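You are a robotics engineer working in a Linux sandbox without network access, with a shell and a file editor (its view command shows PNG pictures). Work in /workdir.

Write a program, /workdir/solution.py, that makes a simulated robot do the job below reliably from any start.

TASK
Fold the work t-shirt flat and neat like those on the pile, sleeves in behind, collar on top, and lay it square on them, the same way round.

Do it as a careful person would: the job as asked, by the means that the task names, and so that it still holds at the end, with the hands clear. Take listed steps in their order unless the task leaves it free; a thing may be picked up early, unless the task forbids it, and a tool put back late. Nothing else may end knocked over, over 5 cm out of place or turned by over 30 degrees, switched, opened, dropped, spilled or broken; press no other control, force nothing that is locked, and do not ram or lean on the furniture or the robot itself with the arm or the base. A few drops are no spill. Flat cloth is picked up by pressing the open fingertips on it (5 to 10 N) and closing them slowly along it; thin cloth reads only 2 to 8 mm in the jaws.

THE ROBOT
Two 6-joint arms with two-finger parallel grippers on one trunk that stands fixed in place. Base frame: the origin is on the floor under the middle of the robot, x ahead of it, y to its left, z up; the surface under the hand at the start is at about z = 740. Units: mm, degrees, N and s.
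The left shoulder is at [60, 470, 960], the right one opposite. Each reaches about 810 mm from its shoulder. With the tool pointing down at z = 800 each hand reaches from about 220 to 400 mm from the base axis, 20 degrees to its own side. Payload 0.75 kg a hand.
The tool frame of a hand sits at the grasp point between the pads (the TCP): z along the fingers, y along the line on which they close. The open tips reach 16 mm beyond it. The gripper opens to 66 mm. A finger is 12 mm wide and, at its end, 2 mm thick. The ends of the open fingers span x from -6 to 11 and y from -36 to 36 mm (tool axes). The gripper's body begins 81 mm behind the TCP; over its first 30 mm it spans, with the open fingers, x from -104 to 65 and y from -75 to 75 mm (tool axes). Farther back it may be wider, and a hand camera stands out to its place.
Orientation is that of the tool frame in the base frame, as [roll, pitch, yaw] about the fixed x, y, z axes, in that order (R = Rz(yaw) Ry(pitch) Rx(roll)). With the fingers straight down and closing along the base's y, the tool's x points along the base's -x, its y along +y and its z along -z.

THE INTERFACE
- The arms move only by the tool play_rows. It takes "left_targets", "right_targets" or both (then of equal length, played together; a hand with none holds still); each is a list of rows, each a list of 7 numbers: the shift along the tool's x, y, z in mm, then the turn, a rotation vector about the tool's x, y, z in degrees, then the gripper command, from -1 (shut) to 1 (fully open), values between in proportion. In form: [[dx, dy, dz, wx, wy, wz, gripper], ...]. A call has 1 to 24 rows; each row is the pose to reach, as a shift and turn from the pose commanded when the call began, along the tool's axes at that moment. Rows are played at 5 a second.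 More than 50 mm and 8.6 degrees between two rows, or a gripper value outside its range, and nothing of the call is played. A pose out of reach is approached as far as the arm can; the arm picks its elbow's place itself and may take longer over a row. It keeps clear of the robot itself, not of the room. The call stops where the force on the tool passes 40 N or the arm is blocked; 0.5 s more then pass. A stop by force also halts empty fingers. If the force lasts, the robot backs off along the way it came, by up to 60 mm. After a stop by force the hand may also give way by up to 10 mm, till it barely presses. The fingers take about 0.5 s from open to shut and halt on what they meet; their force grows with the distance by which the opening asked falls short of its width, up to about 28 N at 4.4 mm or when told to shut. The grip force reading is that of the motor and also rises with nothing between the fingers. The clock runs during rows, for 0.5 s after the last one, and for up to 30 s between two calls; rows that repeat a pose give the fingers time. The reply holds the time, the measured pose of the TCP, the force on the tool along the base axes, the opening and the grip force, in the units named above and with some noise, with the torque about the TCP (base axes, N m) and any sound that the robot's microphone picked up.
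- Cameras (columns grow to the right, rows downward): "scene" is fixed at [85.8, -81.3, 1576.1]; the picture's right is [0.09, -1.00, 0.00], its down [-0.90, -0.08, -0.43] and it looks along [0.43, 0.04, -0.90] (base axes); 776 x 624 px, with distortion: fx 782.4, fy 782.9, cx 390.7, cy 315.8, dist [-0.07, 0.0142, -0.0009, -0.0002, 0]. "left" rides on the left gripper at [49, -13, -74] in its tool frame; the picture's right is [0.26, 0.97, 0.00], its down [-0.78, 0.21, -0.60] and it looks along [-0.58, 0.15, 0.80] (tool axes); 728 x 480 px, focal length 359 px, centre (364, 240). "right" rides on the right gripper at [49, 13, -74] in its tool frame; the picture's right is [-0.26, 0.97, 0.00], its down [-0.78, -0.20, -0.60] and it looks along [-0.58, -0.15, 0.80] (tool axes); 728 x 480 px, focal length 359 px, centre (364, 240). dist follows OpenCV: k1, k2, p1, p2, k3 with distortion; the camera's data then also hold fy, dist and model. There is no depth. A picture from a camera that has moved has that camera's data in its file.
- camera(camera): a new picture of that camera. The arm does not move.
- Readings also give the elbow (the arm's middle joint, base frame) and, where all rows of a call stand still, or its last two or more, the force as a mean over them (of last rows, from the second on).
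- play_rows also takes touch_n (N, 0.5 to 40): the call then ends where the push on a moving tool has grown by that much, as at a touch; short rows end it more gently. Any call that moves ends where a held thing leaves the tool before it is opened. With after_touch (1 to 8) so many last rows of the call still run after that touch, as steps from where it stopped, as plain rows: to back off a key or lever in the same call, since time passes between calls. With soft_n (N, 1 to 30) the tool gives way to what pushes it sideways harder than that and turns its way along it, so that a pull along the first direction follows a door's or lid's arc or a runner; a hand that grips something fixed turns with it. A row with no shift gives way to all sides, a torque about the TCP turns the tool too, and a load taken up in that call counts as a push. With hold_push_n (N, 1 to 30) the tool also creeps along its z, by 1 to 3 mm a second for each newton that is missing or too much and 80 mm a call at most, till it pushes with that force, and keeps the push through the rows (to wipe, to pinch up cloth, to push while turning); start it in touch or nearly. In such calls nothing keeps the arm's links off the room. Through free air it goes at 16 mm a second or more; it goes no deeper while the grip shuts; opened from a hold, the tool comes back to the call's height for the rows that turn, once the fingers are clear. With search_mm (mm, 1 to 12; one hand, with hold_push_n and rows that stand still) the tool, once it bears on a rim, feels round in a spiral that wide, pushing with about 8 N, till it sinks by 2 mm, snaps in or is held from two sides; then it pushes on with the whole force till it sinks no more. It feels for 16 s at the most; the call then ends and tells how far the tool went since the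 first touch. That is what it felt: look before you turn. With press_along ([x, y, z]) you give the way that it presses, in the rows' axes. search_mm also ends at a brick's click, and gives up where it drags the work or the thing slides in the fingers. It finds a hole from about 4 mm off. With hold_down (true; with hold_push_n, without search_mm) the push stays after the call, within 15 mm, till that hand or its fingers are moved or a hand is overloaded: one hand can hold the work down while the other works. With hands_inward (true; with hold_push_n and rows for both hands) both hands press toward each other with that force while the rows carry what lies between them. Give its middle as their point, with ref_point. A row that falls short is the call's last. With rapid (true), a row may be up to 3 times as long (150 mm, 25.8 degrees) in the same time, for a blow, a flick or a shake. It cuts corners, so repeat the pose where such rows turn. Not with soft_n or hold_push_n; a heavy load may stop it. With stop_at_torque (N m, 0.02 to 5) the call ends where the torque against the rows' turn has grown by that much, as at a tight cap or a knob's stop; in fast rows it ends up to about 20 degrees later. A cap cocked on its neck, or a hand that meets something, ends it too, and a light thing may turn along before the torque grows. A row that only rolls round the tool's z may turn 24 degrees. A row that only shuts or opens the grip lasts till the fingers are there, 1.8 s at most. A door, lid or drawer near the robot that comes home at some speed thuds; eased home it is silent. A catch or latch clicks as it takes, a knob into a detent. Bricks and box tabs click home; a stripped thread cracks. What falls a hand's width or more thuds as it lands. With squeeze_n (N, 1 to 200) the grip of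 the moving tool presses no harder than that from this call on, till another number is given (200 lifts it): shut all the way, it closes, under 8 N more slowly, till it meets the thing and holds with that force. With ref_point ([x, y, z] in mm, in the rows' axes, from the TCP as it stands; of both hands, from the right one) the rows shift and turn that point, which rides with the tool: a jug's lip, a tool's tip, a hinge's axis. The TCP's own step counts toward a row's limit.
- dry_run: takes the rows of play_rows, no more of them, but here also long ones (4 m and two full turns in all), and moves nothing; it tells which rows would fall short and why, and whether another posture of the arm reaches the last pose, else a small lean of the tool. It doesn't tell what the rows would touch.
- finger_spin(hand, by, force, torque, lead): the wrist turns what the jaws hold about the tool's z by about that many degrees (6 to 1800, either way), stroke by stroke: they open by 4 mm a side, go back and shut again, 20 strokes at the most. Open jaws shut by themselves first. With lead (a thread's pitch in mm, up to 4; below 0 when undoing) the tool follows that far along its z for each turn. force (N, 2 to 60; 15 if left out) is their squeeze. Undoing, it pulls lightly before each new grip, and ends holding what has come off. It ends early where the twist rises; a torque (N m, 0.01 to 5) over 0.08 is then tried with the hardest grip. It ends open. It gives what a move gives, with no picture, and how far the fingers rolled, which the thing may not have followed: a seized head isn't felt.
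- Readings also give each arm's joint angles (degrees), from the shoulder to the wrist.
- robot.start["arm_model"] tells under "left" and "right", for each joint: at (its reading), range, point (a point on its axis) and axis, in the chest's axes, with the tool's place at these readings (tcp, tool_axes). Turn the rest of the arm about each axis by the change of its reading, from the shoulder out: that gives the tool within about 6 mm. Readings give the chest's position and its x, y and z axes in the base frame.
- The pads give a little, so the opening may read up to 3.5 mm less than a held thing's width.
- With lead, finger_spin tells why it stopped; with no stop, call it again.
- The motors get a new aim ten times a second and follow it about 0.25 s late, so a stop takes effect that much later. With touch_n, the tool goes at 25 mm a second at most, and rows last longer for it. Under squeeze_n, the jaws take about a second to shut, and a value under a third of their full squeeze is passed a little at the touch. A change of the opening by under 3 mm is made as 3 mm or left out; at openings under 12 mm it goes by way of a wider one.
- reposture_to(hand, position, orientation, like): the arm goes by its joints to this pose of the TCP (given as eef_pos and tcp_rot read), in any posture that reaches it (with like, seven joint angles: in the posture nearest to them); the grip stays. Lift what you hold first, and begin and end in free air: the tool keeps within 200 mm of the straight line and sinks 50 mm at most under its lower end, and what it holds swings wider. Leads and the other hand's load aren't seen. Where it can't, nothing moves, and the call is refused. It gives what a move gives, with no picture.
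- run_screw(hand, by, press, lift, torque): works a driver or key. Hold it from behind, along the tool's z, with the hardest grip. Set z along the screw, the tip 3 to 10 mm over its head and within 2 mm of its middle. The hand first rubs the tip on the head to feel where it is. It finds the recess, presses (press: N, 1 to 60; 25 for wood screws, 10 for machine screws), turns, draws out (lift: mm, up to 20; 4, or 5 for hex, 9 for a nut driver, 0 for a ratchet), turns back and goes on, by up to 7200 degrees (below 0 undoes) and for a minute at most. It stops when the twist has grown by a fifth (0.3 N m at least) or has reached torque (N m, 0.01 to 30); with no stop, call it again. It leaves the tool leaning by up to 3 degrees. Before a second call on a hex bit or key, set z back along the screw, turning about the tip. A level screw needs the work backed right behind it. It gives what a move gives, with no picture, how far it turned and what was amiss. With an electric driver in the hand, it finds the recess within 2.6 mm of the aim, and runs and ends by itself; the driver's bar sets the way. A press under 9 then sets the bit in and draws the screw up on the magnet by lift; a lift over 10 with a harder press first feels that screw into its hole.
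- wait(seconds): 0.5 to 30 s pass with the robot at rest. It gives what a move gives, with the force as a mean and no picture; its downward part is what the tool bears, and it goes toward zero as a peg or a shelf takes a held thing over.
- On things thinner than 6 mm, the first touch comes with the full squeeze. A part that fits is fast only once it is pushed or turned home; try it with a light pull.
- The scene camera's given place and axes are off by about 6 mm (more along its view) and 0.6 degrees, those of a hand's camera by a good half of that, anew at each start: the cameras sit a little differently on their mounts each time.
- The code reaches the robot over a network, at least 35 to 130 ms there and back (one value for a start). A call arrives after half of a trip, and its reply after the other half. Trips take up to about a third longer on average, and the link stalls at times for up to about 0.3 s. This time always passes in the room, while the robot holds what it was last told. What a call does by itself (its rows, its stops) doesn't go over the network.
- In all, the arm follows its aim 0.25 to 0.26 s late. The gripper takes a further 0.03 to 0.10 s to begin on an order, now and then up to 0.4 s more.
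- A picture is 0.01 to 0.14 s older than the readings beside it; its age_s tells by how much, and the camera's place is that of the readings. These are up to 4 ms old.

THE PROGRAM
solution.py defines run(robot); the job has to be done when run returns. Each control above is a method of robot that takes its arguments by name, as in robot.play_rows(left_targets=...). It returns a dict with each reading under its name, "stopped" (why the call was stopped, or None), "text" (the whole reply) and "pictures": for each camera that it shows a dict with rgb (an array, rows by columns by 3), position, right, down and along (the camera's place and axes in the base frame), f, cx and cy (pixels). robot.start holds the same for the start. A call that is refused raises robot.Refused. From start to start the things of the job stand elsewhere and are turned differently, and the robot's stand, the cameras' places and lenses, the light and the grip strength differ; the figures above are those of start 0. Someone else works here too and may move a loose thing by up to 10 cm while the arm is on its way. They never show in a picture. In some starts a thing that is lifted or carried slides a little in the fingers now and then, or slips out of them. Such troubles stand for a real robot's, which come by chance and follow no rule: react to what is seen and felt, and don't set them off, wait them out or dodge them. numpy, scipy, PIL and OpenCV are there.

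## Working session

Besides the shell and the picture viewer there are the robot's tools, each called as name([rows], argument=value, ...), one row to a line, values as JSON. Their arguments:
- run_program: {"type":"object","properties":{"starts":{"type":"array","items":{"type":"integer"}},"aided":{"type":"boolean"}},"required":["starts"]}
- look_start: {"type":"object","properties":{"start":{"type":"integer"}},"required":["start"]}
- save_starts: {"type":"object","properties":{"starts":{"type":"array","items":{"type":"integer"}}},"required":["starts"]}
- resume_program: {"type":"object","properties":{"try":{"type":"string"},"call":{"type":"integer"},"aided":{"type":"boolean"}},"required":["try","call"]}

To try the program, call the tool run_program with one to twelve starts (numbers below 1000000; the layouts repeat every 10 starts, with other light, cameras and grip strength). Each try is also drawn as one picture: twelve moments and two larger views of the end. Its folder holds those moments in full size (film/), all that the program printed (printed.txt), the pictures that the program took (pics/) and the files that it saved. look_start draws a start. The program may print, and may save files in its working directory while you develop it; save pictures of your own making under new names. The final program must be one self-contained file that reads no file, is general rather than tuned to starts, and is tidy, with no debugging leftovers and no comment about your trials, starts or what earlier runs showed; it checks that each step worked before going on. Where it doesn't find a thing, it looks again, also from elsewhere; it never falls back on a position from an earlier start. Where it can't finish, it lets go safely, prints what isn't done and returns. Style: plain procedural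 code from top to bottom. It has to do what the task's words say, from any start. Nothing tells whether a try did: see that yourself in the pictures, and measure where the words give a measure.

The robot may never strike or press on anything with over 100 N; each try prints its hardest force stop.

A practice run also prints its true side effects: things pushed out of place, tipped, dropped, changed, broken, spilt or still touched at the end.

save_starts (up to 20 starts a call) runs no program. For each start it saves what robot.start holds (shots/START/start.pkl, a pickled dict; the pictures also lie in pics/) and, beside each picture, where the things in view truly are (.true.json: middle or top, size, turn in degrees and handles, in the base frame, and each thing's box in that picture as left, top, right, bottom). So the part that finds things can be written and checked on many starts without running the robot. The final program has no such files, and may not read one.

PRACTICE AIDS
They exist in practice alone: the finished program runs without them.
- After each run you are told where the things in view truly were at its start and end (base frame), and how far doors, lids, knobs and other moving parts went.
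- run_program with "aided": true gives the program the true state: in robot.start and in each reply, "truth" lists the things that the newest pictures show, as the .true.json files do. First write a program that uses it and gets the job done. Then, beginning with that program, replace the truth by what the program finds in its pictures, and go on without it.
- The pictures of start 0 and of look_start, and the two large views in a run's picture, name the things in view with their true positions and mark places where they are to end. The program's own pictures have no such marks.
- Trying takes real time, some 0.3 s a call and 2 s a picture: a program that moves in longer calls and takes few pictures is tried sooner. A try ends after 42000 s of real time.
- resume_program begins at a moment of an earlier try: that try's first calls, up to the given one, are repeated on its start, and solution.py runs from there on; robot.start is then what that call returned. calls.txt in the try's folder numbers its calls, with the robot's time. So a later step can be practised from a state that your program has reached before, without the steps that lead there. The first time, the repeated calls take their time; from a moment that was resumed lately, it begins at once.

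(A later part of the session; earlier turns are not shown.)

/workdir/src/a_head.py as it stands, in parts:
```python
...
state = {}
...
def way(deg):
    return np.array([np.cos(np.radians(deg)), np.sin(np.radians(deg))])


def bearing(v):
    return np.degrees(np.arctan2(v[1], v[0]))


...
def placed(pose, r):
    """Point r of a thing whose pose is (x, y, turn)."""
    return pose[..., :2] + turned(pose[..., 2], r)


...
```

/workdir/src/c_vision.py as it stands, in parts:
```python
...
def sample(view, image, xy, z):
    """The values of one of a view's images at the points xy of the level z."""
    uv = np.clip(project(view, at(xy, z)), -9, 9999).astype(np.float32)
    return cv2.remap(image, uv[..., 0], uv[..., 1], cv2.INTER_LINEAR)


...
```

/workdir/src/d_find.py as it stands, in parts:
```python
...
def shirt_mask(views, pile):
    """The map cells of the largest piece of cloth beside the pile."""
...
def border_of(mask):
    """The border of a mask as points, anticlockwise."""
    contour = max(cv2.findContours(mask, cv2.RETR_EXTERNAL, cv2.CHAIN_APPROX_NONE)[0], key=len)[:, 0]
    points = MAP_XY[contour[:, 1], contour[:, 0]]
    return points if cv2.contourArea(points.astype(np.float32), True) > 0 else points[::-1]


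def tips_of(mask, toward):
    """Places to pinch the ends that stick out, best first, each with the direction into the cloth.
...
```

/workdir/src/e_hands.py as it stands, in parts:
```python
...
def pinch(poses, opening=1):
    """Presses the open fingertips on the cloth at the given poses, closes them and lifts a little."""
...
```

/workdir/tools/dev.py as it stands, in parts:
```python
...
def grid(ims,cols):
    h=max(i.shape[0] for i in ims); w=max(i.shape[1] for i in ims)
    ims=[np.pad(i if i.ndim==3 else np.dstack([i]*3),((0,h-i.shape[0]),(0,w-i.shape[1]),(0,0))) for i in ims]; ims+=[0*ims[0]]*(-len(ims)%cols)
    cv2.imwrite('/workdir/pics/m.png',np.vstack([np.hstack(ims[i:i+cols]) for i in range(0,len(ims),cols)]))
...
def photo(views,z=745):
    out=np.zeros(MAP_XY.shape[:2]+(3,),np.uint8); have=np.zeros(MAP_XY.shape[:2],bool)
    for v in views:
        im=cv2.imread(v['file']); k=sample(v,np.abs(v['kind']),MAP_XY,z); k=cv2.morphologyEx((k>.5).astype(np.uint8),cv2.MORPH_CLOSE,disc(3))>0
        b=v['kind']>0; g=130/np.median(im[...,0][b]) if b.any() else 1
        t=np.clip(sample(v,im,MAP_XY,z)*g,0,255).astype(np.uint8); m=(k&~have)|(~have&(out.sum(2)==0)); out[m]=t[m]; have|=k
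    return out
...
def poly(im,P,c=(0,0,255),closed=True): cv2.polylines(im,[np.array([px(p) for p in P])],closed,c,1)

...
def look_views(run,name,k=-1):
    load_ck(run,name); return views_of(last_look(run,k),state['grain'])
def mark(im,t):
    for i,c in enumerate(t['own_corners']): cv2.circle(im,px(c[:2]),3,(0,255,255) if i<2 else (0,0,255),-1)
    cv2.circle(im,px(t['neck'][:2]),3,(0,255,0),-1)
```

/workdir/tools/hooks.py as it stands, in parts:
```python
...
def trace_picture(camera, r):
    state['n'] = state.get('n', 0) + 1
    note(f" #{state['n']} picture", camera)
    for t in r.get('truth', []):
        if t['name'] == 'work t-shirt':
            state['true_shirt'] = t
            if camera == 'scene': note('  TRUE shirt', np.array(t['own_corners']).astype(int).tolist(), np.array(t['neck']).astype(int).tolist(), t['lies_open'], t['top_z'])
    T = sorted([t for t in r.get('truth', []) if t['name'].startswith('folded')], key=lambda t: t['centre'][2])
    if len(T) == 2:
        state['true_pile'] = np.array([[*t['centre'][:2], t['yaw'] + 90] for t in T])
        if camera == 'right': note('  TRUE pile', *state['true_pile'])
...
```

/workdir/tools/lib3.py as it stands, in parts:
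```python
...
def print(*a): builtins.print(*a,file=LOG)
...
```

run_program(starts=[20,21,22,23,24,25,26,27,28,29], aided=true)

```text
start 20: the program ran to its end; ended at 67 s after 42 calls; force stops 0; side effects: none; picture: runs/044_start20/film.png
truly, at the start (base frame, mm): work t-shirt middle [479.0, -78.0, 782.0], its own corners (two of the hem, then the upper outer ends) [[448.0, -24.0, 742.0], [388.0, -80.0, 741.0], [519.0, -139.0, 741.0], [373.0, 32.0, 741.0]], the middle of its top edge [506.0, -73.0, 748.0], 13% lying open
truly, at the end (base frame, mm): work t-shirt middle [454.0, 223.0, 750.0], its own corners (two of the hem, then the upper outer ends) [[319.0, 241.0, 747.0], [520.0, 496.0, 742.0], [256.0, 406.0, 741.0], [642.0, -133.0, 754.0]], the middle of its top edge [357.0, 64.0, 742.0], 49% lying open

start 21: the program ran to its end; ended at 88 s after 48 calls; force stops 0; side effects: none; picture: runs/044_start21/film.png
truly, at the start (base frame, mm): work t-shirt middle [374.0, 172.0, 782.0], its own corners (two of the hem, then the upper outer ends) [[331.0, 218.0, 742.0], [286.0, 149.0, 741.0], [427.0, 123.0, 741.0], [245.0, 254.0, 741.0]], the middle of its top edge [399.0, 183.0, 748.0], 13% lying open; folded work shirt middle [399.0, -268.0, 769.0], turned -80.0 degrees; folded work shirt middle [404.0, -267.0, 749.0], turned -83.0 degrees
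truly, at the end (base frame, mm): work t-shirt middle [475.0, 214.0, 748.0], its own corners (two of the hem, then the upper outer ends) [[305.0, 210.0, 743.0], [519.0, 526.0, 742.0], [218.0, 392.0, 744.0], [660.0, -125.0, 763.0]], the middle of its top edge [338.0, 33.0, 742.0], 56% lying open

start 22: the program ran to its end; ended at 17 s after 13 calls; force stops 4, the hardest at 54 N; side effects: ts tee is still touched; picture: runs/044_start22/film.png
truly, at the start (base frame, mm): work t-shirt middle [353.0, 138.0, 782.0], its own corners (two of the hem, then the upper outer ends) [[338.0, 200.0, 742.0], [265.0, 161.0, 741.0], [375.0, 69.0, 741.0], [280.0, 273.0, 741.0]], the middle of its top edge [380.0, 136.0, 748.0], 13% lying open; folded work shirt middle [399.0, -308.0, 769.0], turned -74.0 degrees; folded work shirt middle [404.0, -314.0, 749.0], turned -76.0 degrees
truly, at the end (base frame, mm): work t-shirt middle [352.0, 138.0, 782.0], its own corners (two of the hem, then the upper outer ends) [[338.0, 199.0, 742.0], [265.0, 161.0, 741.0], [375.0, 69.0, 741.0], [277.0, 258.0, 742.0]], the middle of its top edge [380.0, 136.0, 748.0], 13% lying open

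start 23: the program ran to its end; ended at 70 s after 43 calls; force stops 0; side effects: none; picture: runs/044_start23/film.png
truly, at the start (base frame, mm): work t-shirt middle [439.0, -140.0, 782.0], its own corners (two of the hem, then the upper outer ends) [[433.0, -77.0, 742.0], [355.0, -103.0, 741.0], [450.0, -211.0, 741.0], [388.0, 5.0, 741.0]], the middle of its top edge [466.0, -146.0, 748.0], 13% lying open; folded work shirt middle [491.0, -438.0, 769.0], turned -102.0 degrees; folded work shirt middle [493.0, -444.0, 749.0], turned -105.0 degrees
truly, at the end (base frame, mm): work t-shirt middle [448.0, 196.0, 745.0], its own corners (two of the hem, then the upper outer ends) [[192.0, -61.0, 700.0], [223.0, 328.0, 742.0], [507.0, 546.0, 749.0], [628.0, -126.0, 773.0]], the middle of its top edge [431.0, 180.0, 746.0], 61% lying open

start 24: the program ran to its end; ended at 90 s after 49 calls; force stops 0; side effects: ts pile was pushed out of place; picture: runs/044_start24/film.png
truly, at the start (base frame, mm): work t-shirt middle [444.0, 129.0, 782.0], its own corners (two of the hem, then the upper outer ends) [[434.0, 191.0, 742.0], [358.0, 159.0, 741.0], [460.0, 59.0, 741.0], [382.0, 270.0, 741.0]], the middle of its top edge [471.0, 125.0, 748.0], 13% lying open; folded work shirt middle [452.0, -245.0, 769.0], turned -80.0 degrees; folded work shirt middle [457.0, -244.0, 749.0], turned -82.0 degrees
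truly, at the end (base frame, mm): work t-shirt middle [463.0, 234.0, 749.0], its own corners (two of the hem, then the upper outer ends) [[307.0, 284.0, 742.0], [525.0, 537.0, 742.0], [270.0, 394.0, 741.0], [666.0, -93.0, 764.0]], the middle of its top edge [318.0, 35.0, 742.0], 55% lying open

start 25: the program ran to its end; ended at 66 s after 41 calls; force stops 0; side effects: none; picture: runs/044_start25/film.png
truly, at the start (base frame, mm): work t-shirt middle [418.0, -7.0, 782.0], its own corners (two of the hem, then the upper outer ends) [[408.0, 55.0, 742.0], [332.0, 23.0, 741.0], [435.0, -77.0, 741.0], [355.0, 133.0, 741.0]], the middle of its top edge [445.0, -11.0, 748.0], 13% lying open; folded work shirt middle [385.0, -465.0, 769.0], turned -87.0 degrees; folded work shirt middle [390.0, -471.0, 749.0], turned -90.0 degrees
truly, at the end (base frame, mm): work t-shirt middle [462.0, 208.0, 753.0], its own corners (two of the hem, then the upper outer ends) [[309.0, 136.0, 741.0], [343.0, 483.0, 742.0], [314.0, 406.0, 744.0], [681.0, -119.0, 766.0]], the middle of its top edge [374.0, 78.0, 753.0], 43% lying open

start 26: the program ran to its end; ended at 70 s after 39 calls; force stops 0; side effects: none; picture: runs/044_start26/film.png
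truly, at the start (base frame, mm): work t-shirt middle [414.0, -26.0, 782.0], its own corners (two of the hem, then the upper outer ends) [[418.0, 37.0, 742.0], [336.0, 22.0, 741.0], [415.0, -98.0, 741.0], [384.0, 124.0, 741.0]], the middle of its top edge [440.0, -36.0, 746.0], 13% lying open; folded work shirt middle [403.0, -433.0, 769.0], turned -98.0 degrees
truly, at the end (base frame, mm): work t-shirt middle [472.0, 224.0, 751.0], its own corners (two of the hem, then the upper outer ends) [[311.0, 278.0, 748.0], [535.0, 505.0, 746.0], [268.0, 361.0, 741.0], [685.0, -100.0, 749.0]], the middle of its top edge [363.0, 35.0, 742.0], 47% lying open

start 27: the program ran to its end; ended at 65 s after 38 calls; force stops 0; side effects: none; picture: runs/044_start27/film.png
truly, at the start (base frame, mm): work t-shirt middle [376.0, 81.0, 782.0], its own corners (two of the hem, then the upper outer ends) [[364.0, 143.0, 742.0], [289.0, 108.0, 741.0], [395.0, 12.0, 741.0], [310.0, 220.0, 741.0]], the middle of its top edge [404.0, 78.0, 748.0], 13% lying open; folded work shirt middle [405.0, -367.0, 769.0], turned -103.0 degrees; folded work shirt middle [407.0, -373.0, 749.0], turned -105.0 degrees
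truly, at the end (base frame, mm): work t-shirt middle [459.0, 210.0, 749.0], its own corners (two of the hem, then the upper outer ends) [[183.0, 77.0, 742.0], [279.0, 373.0, 741.0], [534.0, 538.0, 744.0], [625.0, -108.0, 768.0]], the middle of its top edge [466.0, 206.0, 757.0], 58% lying open

start 28: the program ran to its end; ended at 51 s after 30 calls; force stops 0; side effects: ts tee is still touched; picture: runs/044_start28/film.png
truly, at the start (base frame, mm): work t-shirt middle [394.0, -4.0, 782.0], its own corners (two of the hem, then the upper outer ends) [[388.0, 59.0, 742.0], [310.0, 31.0, 741.0], [407.0, -75.0, 741.0], [340.0, 140.0, 741.0]], the middle of its top edge [421.0, -9.0, 748.0], 13% lying open; folded work shirt middle [411.0, -416.0, 769.0], turned -78.0 degrees; folded work shirt middle [416.0, -417.0, 749.0], turned -81.0 degrees
truly, at the end (base frame, mm): work t-shirt middle [344.0, 312.0, 759.0], its own corners (two of the hem, then the upper outer ends) [[297.0, 424.0, 766.0], [348.0, 519.0, 742.0], [304.0, 600.0, 750.0], [324.0, -79.0, 782.0]], the middle of its top edge [379.0, 299.0, 772.0], 29% lying open; red wash basin middle [690.0, 620.0, 780.0], turned -84.0 degrees; folded work shirt middle [411.0, -416.0, 769.0], turned -78.0 degrees; folded work shirt middle [416.0, -417.0, 749.0], turned -81.0 degrees

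start 29: the program ran to its end; ended at 68 s after 38 calls; force stops 0; side effects: none; picture: runs/044_start29/film.png
truly, at the start (base frame, mm): work t-shirt middle [478.0, 14.0, 782.0], its own corners (two of the hem, then the upper outer ends) [[463.0, 75.0, 742.0], [390.0, 38.0, 741.0], [499.0, -55.0, 741.0], [406.0, 150.0, 741.0]], the middle of its top edge [505.0, 12.0, 748.0], 13% lying open; folded work shirt middle [455.0, -424.0, 769.0], turned -100.0 degrees; folded work shirt middle [458.0, -433.0, 749.0], turned -103.0 degrees
truly, at the end (base frame, mm): work t-shirt middle [458.0, 210.0, 752.0], its own corners (two of the hem, then the upper outer ends) [[382.0, 322.0, 742.0], [516.0, 538.0, 744.0], [234.0, 341.0, 742.0], [677.0, -105.0, 753.0]], the middle of its top edge [358.0, 23.0, 742.0], 54% lying open
```

```bash
cd /workdir; for i in runs/044_*; do echo $i $(grep -E "Trouble|STOP|^rope|no reg" $i/log.txt | cut -c1-150); done; cat > /tmp/t.py <<'EOF'
exec(open('/workdir/tools/dev.py').read())
ims=[]
for s in range(20,30):
    try: V=look_views(f'044_start{s}','spread')
    except Exception: continue
    im=photo(V); mark(im,state['true_shirt']); im=cv2.resize(im[130:430,110:540],None,fx=1.4,fy=1.4); cv2.putText(im,str(s),(5,15),0,.6,(0,0,255),2); ims.append(im)
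grid(ims,3)
EOF
python3 /tmp/t.py
```

```text
runs/044_start20 rope [513.7 568. 756. ] [376.3 -70.5 756. ] 653.13
runs/044_start21 rope [549.3 544.9 756. ] [340.7 -74.6 756. ] 653.69
runs/044_start22 STOP stopped in row 2 (left hand): the force on the tool passed its limit at 49 N (the readings are from after the stop); the commanded pose is now th STOP stopped in row 3 (left hand): the force on the tool passed its limit at 54 N (the readings are from after the stop); the commanded pose is now th STOP stopped in row 3 (left hand): the force on the tool passed its limit at 48 N (the readings are from after the stop); the commanded pose is now th STOP stopped in row 4 (left hand): the force on the tool passed its limit at 44 N (the readings are from after the stop); the commanded pose is now th raise Trouble('the fingers did not close') <run_path>.Trouble: the fingers did not close
runs/044_start23 rope [416.9 614.9 756. ] [323.9 -50.6 756. ] 671.99
runs/044_start24 rope [493.4 586.4 756. ] [357.3 -52.6 756. ] 653.26
runs/044_start25 rope [454.6 499.6 756. ] [332.7 -62.3 756. ] 574.92
runs/044_start26 rope [419.8 592.8 756. ] [330.2 -72.4 756. ] 671.17
runs/044_start27 rope [426.1 583.9 756. ] [330.9 -56.2 756. ] 647.16
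runs/044_start28 rope [460.4 527.4 756. ] [324.5 -60.3 756. ] 603.18 raise Trouble(f'the {hand} hand holds no cloth') <run_path>.Trouble: the left hand holds no cloth
runs/044_start29 rope [354.6 619.2 756. ] [361.6 -61.1 756. ] 680.3
```

View /workdir/pics/m.png

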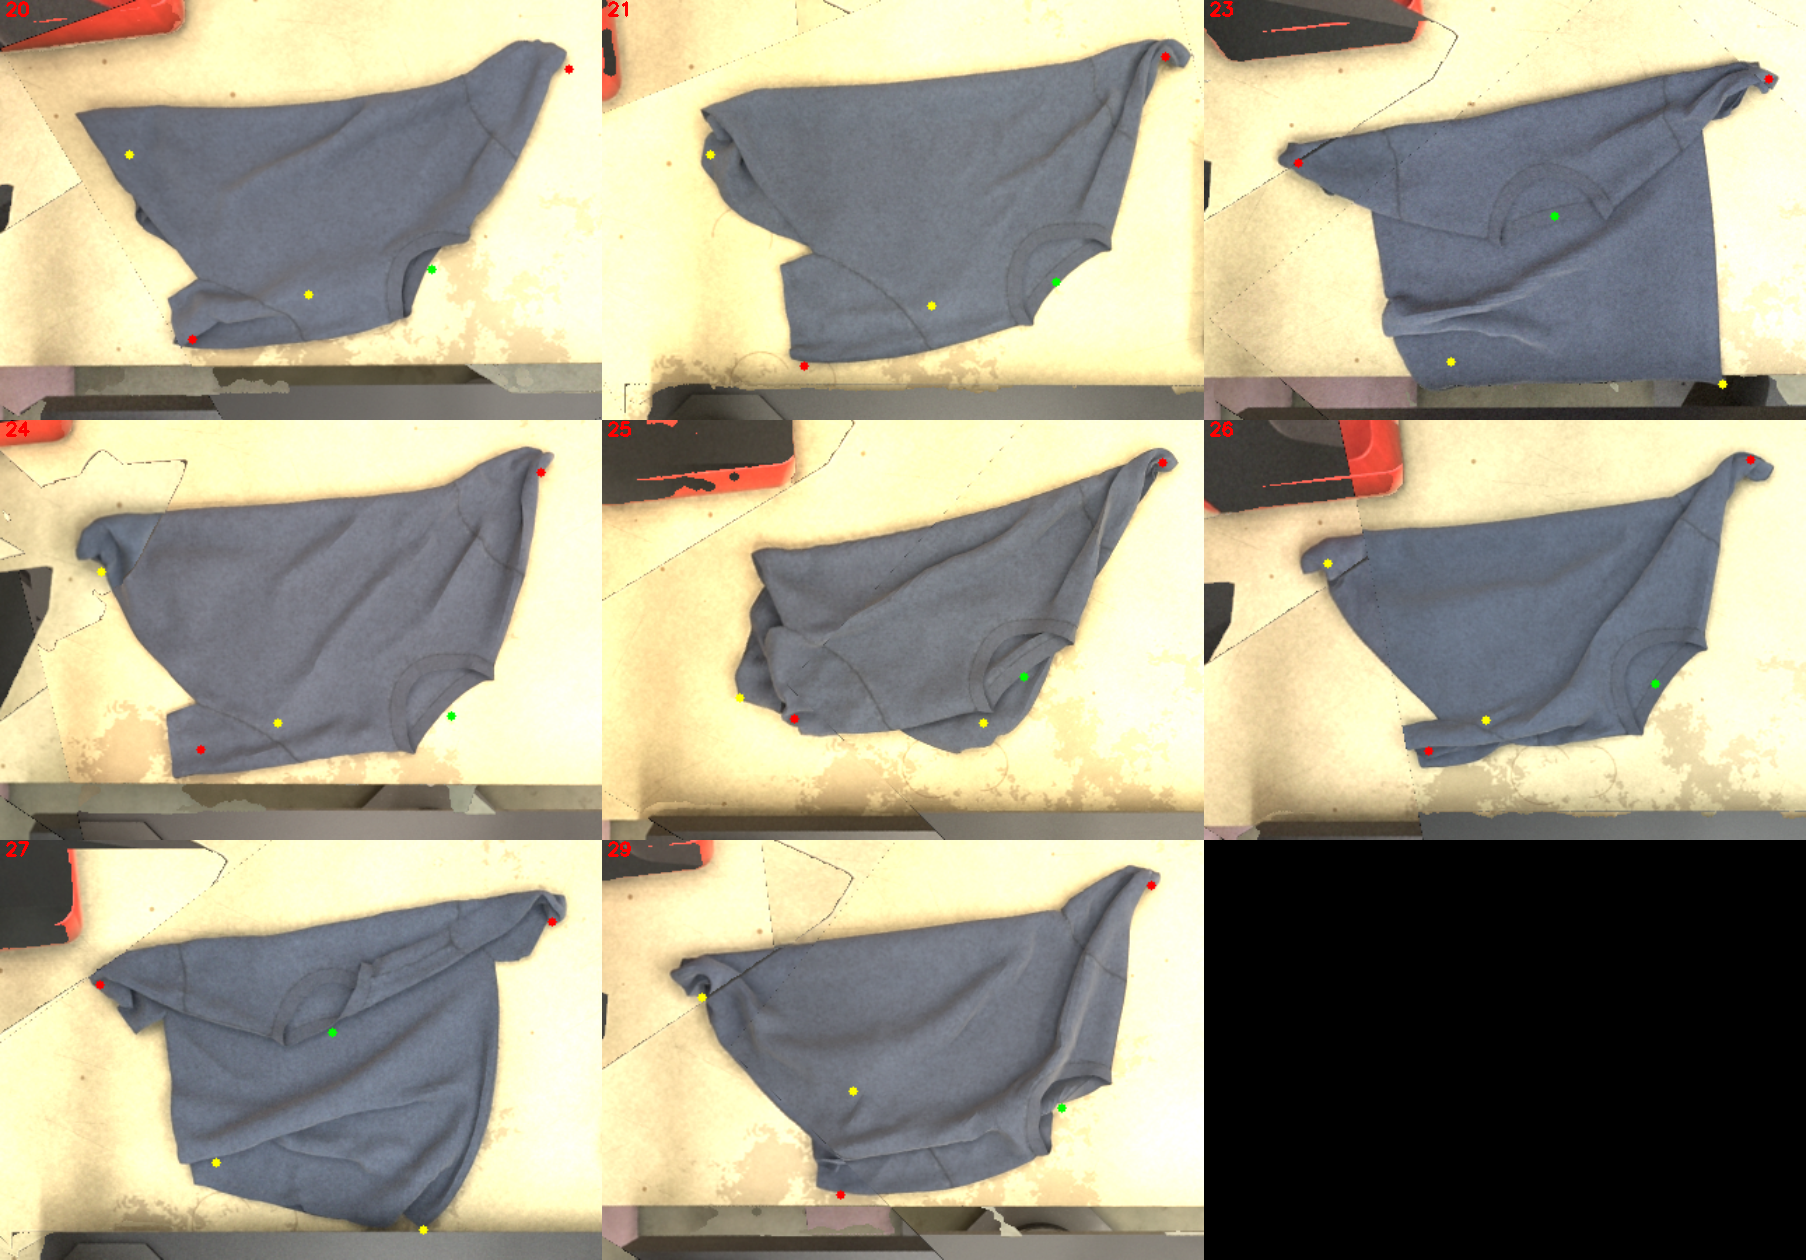

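```bash
cd /workdir
grep -v picture runs/044_start22/log.txt | sed -n '5,22p' | cut -c1-130; grep -v picture runs/044_start28/log.txt | grep -A19 "^rope" | cut -c1-130; for i in runs/044_*; do grep -A2 "^pinch" $i/log.txt | grep "#" | awk '{print $3,$(NF-5),$(NF-4),$(NF-3),$(NF-1),$NF}' | tr '\n' '|'; echo; done
```

```text
 #5 t7.6 l [281 257 956 -15   0   0] err [3 1 3] F [ 0 -1  2] w 66.0 0.0
 #6 t9.0 l [281 257 906 -15   0   0] err [2 2 4] F [0 0 2] w 66.0 0.0
reading error left [4.  5.4 8.2] [ 0.8  0.3 -2.1]
 #8 t11.0 l [277 251 783 -13   0  -1] err [5 2 6] F [2 0 2] w 66.0 0.1
 #9 t12.2 l [272 250 743 -13   0  -1] err [ 7  1 12] F [-3  7 33] w 66.0 0.3
pinch left miss [ 1.4 -0.7  6.9]
 #10 t13.1 l [271 250 743 -13   0  -1] err [ 9  6 12] F [0 6 8] w 62.4 0.0
STOP stopped in row 2 (left hand): the force on the tool passed its limit at 49 N (the readings are from after the stop); the comm
 #11 t14.3 l [271 250 743 -13   0  -1] err [ 9  3 12] F [-1 -2  4] w 43.4 0.1
STOP stopped in row 3 (left hand): the force on the tool passed its limit at 54 N (the readings are from after the stop); the comm
 #12 t15.6 l [271 250 743 -13   0  -1] err [10  6 12] F [1 2 4] w 19.1 2.3
STOP stopped in row 3 (left hand): the force on the tool passed its limit at 48 N (the readings are from after the stop); the comm
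 #13 t16.8 l [271 250 743 -13   0  -1] err [11  7 12] F [0 0 5] w 8.2 3.3
STOP stopped in row 4 (left hand): the force on the tool passed its limit at 44 N (the readings are from after the stop); the comm
Traceback (most recent call last):
  File "solution.py", line 788, in run
    lay_out_long(first_reachable('left', tips_of(mask, [0, .2])))
    ~~~~~~~~~~~~^^^^^^^^^^^^^^^^^^^^^^^^^^^^^^^^^^^^^^^^^^^^^^^^^
rope [460.4 527.4 756. ] [324.5 -60.3 756. ] 603.18
 #22 t42.2 l [ 460  527  956 -133    0    0] err [ 2 -5  1] F [1 0 2] w 66.1 0.0
 #22 t42.2 r [325 -60 956 100   0   0] err [ 0 -3  1] F [-4 -6 -2] w 66.1 0.0
 #23 t43.7 l [ 460  527  906 -133    0    0] err [ 3 -4  3] F [1 0 2] w 66.1 0.1
 #23 t43.7 r [325 -60 906 100   0   0] err [3 3 5] F [1 1 3] w 66.1 0.2
reading error left [4.5 7.9 1. ] [-0.2 -2.3 -1.9]
  TRUE pile [ 416. -417.    9.] [ 411. -416.   12.]
reading error right [-6.2 13.3  4.5] [ 2.6 -0.6 -3.7]
 #26 t46.1 l [ 456  519  790 -131   -2    0] err [ 3 -2  2] F [1 1 4] w 66.1 0.0
 #26 t46.1 r [331 -74 787 104  -1  -3] err [3 6 5] F [1 1 2] w 66.1 0.0
 #27 t47.5 l [ 453  522  754 -131   -2    0] err [ 3 -5  2] F [0 1 4] w 66.1 0.1
 #27 t47.5 r [327 -80 748 104  -1  -3] err [3 6 9] F [ 0  1 11] w 66.1 0.0
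 #28 t48.3 l [ 453  522  750 -131   -2    0] err [ 3 -5  6] F [-4  0 14] w 66.1 0.1
pinch left miss [ 0.1 -2.6  1.4]
pinch right miss [-0.2 -0.   4.9]
 #29 t50.6 l [ 454  523  750 -131   -2    0] err [-4  2  6] F [-14   1  21] w 0.0 25.4
 #29 t50.6 r [328 -81 748 104  -1  -3] err [-7  7  8] F [-6 -4 12] w 3.5 32.8
 #30 t51.4 l [ 454  523  795 -131   -2    0] err [ -7  -6 -10] F [ 0  1 -2] w 0.0 25.2
 #30 t51.4 r [328 -81 793 104  -1  -3] err [  0  -3 -10] F [ 0  0 -3] w 3.2 33.3
Traceback (most recent call last):
l 3 -3 11] 4.8 30.0|l 5 -6 -2] 4.8 29.4|l [-4 1 10] 5.1 3.6|r [-6 -5 13] 4.2 10.9|
l [-2 5 24] 3.6 33.2|l 0 1 -3] 3.2 33.0|l [-7 1 15] 8.3 4.6|r [-5 0 13] 6.5 6.6|
l [0 6 8] 62.4 0.0|
l [-1 2 9] 7.0 4.5|l 5 -7 -3] 3.3 33.0|l [-12 4 18] 4.8 8.8|r [-4 -4 13] 5.5 4.0|
l [-4 -1 17] 3.3 26.5|l 3 -3 -2] 3.3 26.2|l [-5 1 21] 3.7 25.8|r [-2 -2 10] 5.9 3.7|
l 0 8 16] 3.1 32.0|l 2 -2 -3] 2.8 32.0|l [-1 -2 11] 8.1 3.2|r [-9 -8 14] 3.7 32.0|
l 0 3 18] 4.2 23.5|l 5 -4 -2] 4.2 24.1|l [-4 -2 12] 5.5 24.3|r [-4 -3 12] 4.2 23.8|
l [-3 14 28] 4.2 26.9|l 1 0 -2] 3.8 27.1|l [-4 0 17] 3.0 18.8|r [-2 -1 8] 4.2 5.7|
l [-1 5 15] 6.4 6.4|l 3 -4 -3] 3.5 32.9|l [-14 1 21] 0.0 25.4|r [-6 -4 12] 3.5 32.8|
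l [3 1 9] 3.8 31.1|l 0 1 -4] 3.8 30.5|l [-3 0 12] 3.7 32.6|r [-6 -8 14] 7.8 5.9|
```

```bash
cd /workdir; cat > /tmp/t.py <<'EOF'
exec(open('/workdir/tools/dev.py').read())
ims=[]
for s in (23,27,28,25):
    V=look_views(f'044_start{s}','rope',1); im=photo(V); mark(im,state['true_shirt']); m=shirt_mask(V,state['pile']); poly(im,border_of(m),(0,255,0))
    for p,h in tips_of(m,[4.5,3])[:1]+tips_of(m,[0,-3])[:1]: poly(im,[p-33*way(h+90),p+33*way(h+90)],(255,0,255))
    im=cv2.resize(im[210:430,70:530],None,fx=1.8,fy=1.8); cv2.putText(im,str(s),(5,15),0,.6,(0,0,255),2); ims.append(im)
grid(ims,2)
EOF
python3 /tmp/t.py
```

```text
(no output)
```

View /workdir/pics/m.png

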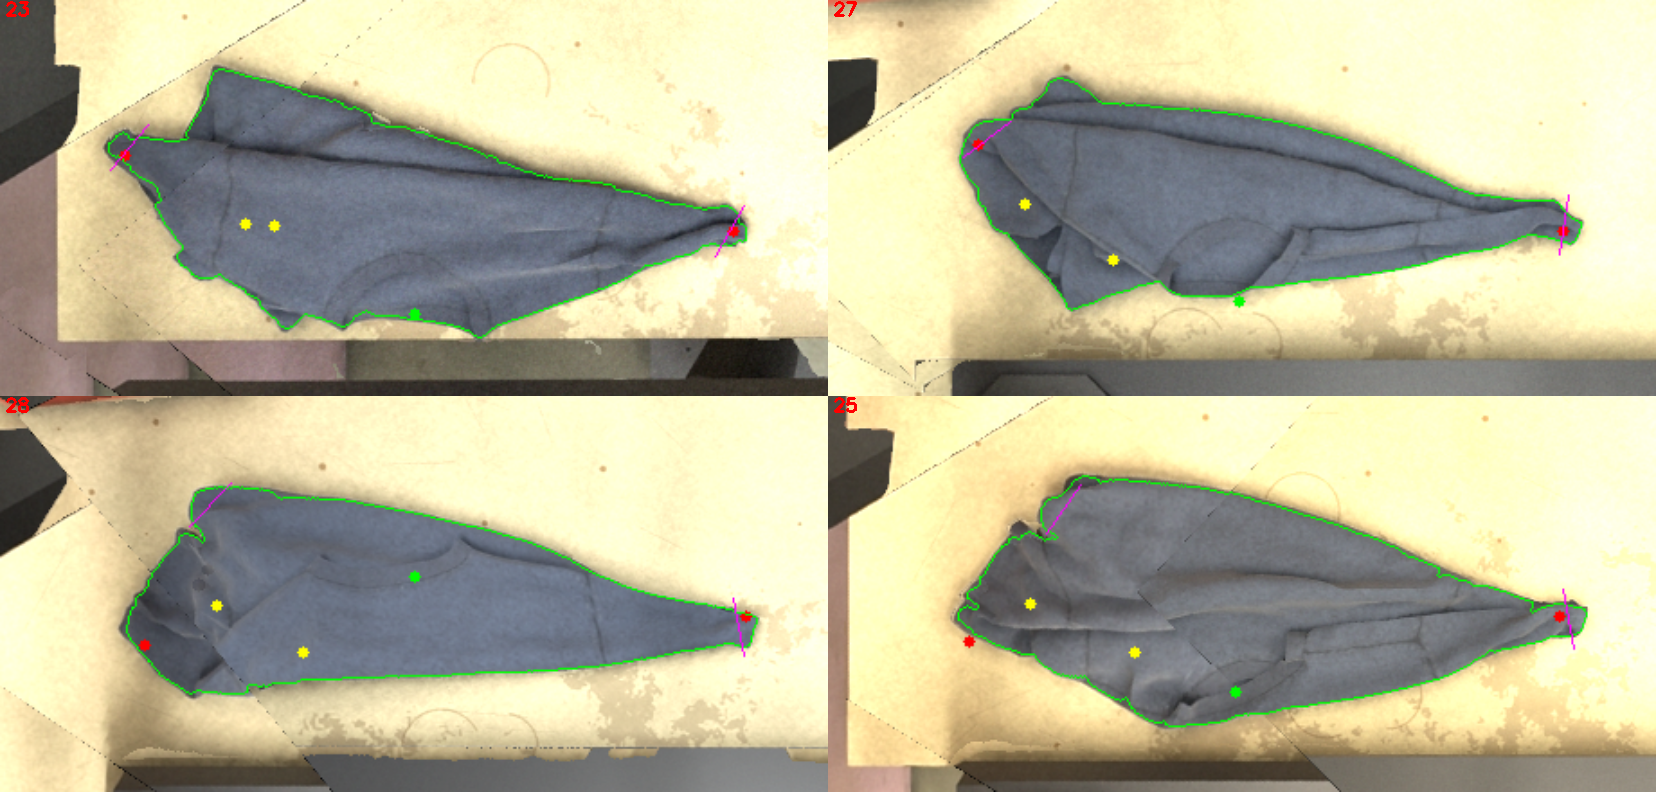

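```bash
cd /workdir; cat > /tmp/t.py <<'EOF'
exec(open('/workdir/tools/dev.py').read())
ims=[]
for s in (20,21,24,25,26,29):
    V=look_views(f'044_start{s}','spread'); v=V[0]
    print(s,[(round(float(np.percentile(w['blue'][(w['blue']>.25)&(w['grey']<-.6)],50)),2),round(float(np.median(w['grey'][w['kind']>0])),2)) for w in V])
    xy=np.array([600,330.])-np.moveaxis(np.mgrid[0:380,0:450],0,-1)
    for k in ('blue','grey'):
        a=sample(v,v[k],xy,745); a=cv2.GaussianBlur(a,(0,0),1.2)-cv2.GaussianBlur(a,(0,0),5)
        ims.append(np.clip(128+a*(2500 if k=='blue' else 1500),0,255).astype(np.uint8))
grid(ims,4)
EOF
python3 /tmp/t.py
```

```text
20 [(0.45, -0.78), (0.44, -0.78), (0.45, -0.77), (0.45, -0.76)]
21 [(0.44, -0.75), (0.47, -0.73), (0.45, -0.74), (0.46, -0.72)]
24 [(0.45, -0.76), (0.44, -0.75), (0.46, -0.76), (0.45, -0.75)]
25 [(0.32, -0.81), (0.42, -0.82), (0.44, -0.78), (0.44, -0.76)]
26 [(0.45, -0.78), (0.44, -0.75), (0.46, -0.75), (0.44, -0.78)]
29 [(0.45, -0.81), (0.45, -0.79), (0.45, -0.77), (0.44, -0.8)]
```

View /workdir/pics/m.png

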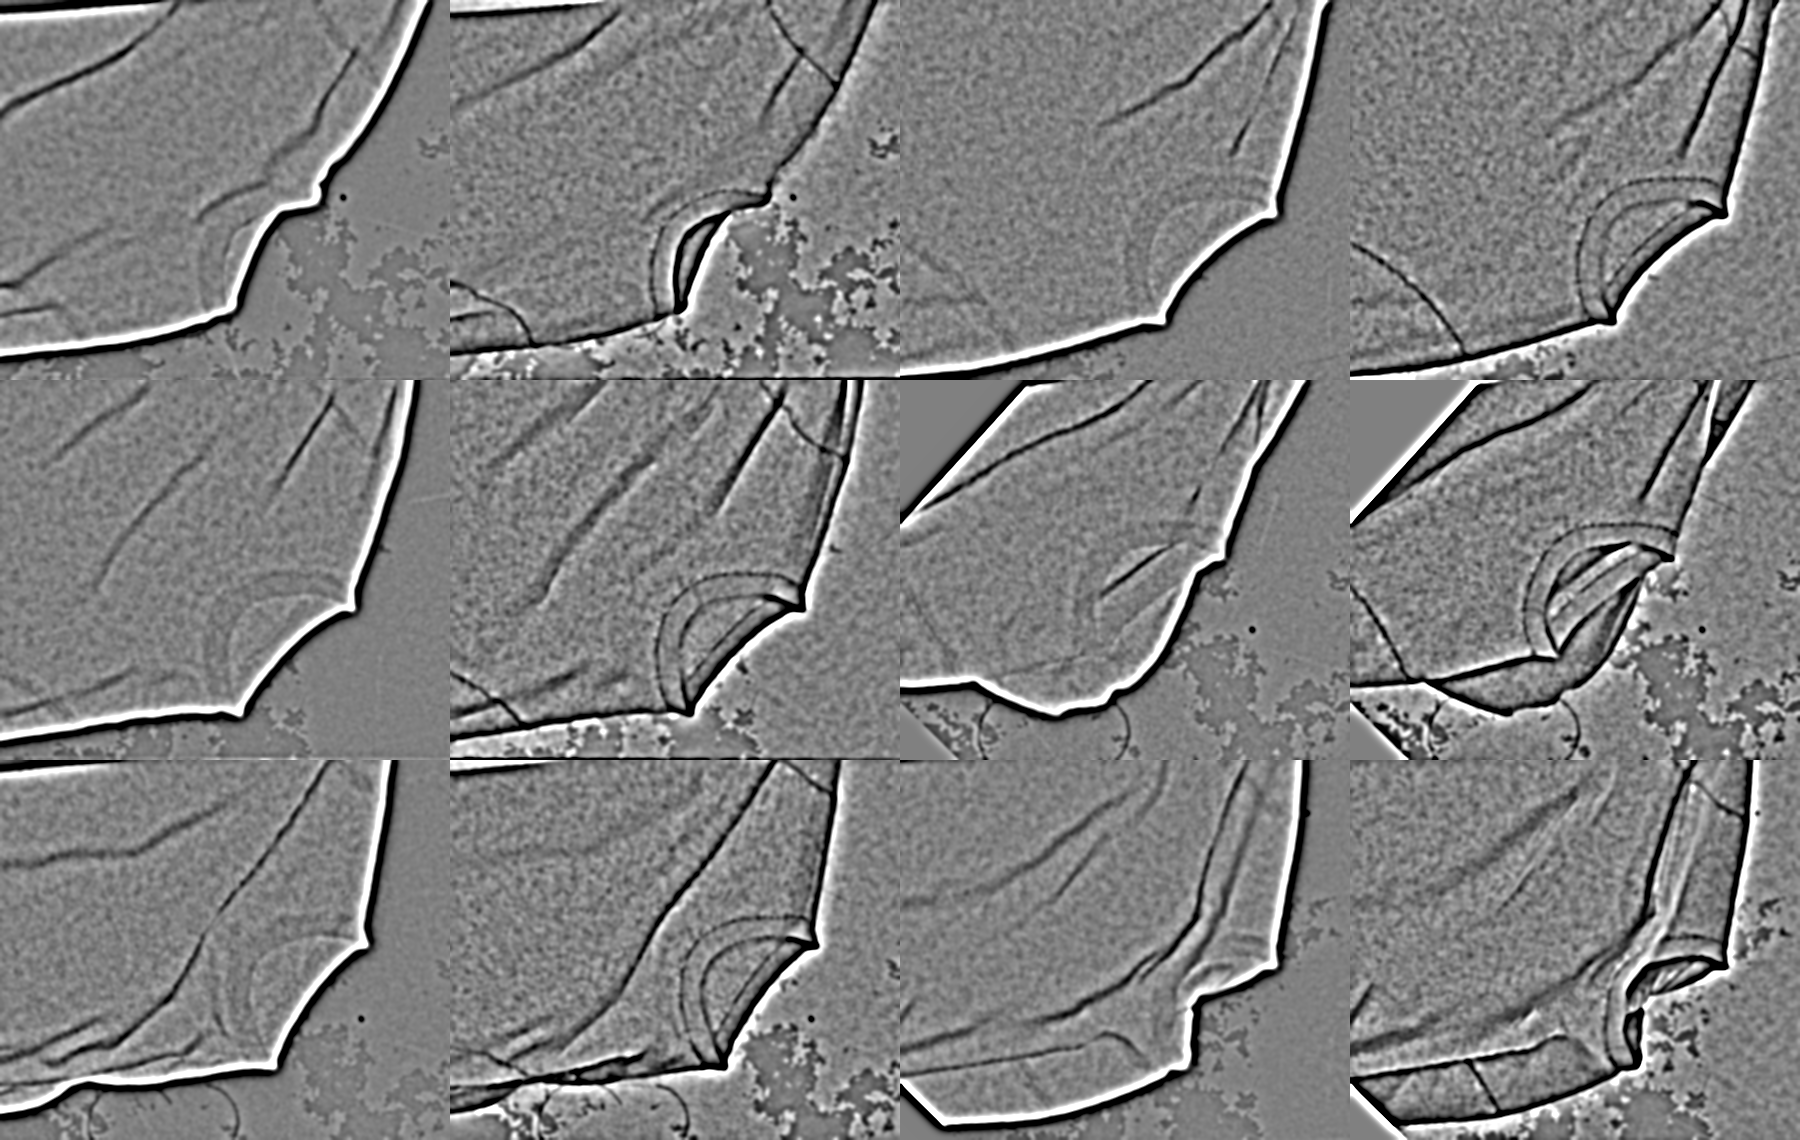

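```bash
cd /workdir
cat > /tmp/t.py <<'EOF'
exec(open('/workdir/tools/dev.py').read())
ims=[]
for s,A,B in ((21,(322,265),(212,377)),(24,(334,240),(228,353)),(26,(307,274),(185,366))):
    V=look_views(f'044_start{s}','spread'); v=V[0]
    A,B=np.array([600,330.])-A,np.array([600,330.])-B; pose=np.array([*(A+B)/2,bearing(B-A)-90]); print(pose,np.linalg.norm(A-B))
    xy=placed(pose,np.array([30,220.])-np.moveaxis(np.mgrid[0:300,0:880],0,-1)/2)
    a=sample(v,v['grey'],xy,745); a=cv2.GaussianBlur(a,(0,0),2)-cv2.GaussianBlur(a,(0,0),10)
    im=np.dstack([np.clip(128+a*1500,0,255).astype(np.uint8)]*3)
    t=np.radians(np.linspace(12,168,17))
    for x0,a_,b_ in ((2,74,63),(0,92,81)):
        for u,w in zip(x0-b_*np.sin(t),a_*np.cos(t)): cv2.circle(im,(int((220-w)*2),int((30-u)*2)),2,(0,0,255),-1)
    ims.append(im)
grid(ims,1)
EOF
python3 /tmp/t.py
```

```text
[ 333.     9.  -135.5] 156.98407562552325
[ 319.    33.5 -136.8] 154.93547043850222
[ 354.   10. -127.] 152.80052355931247
```

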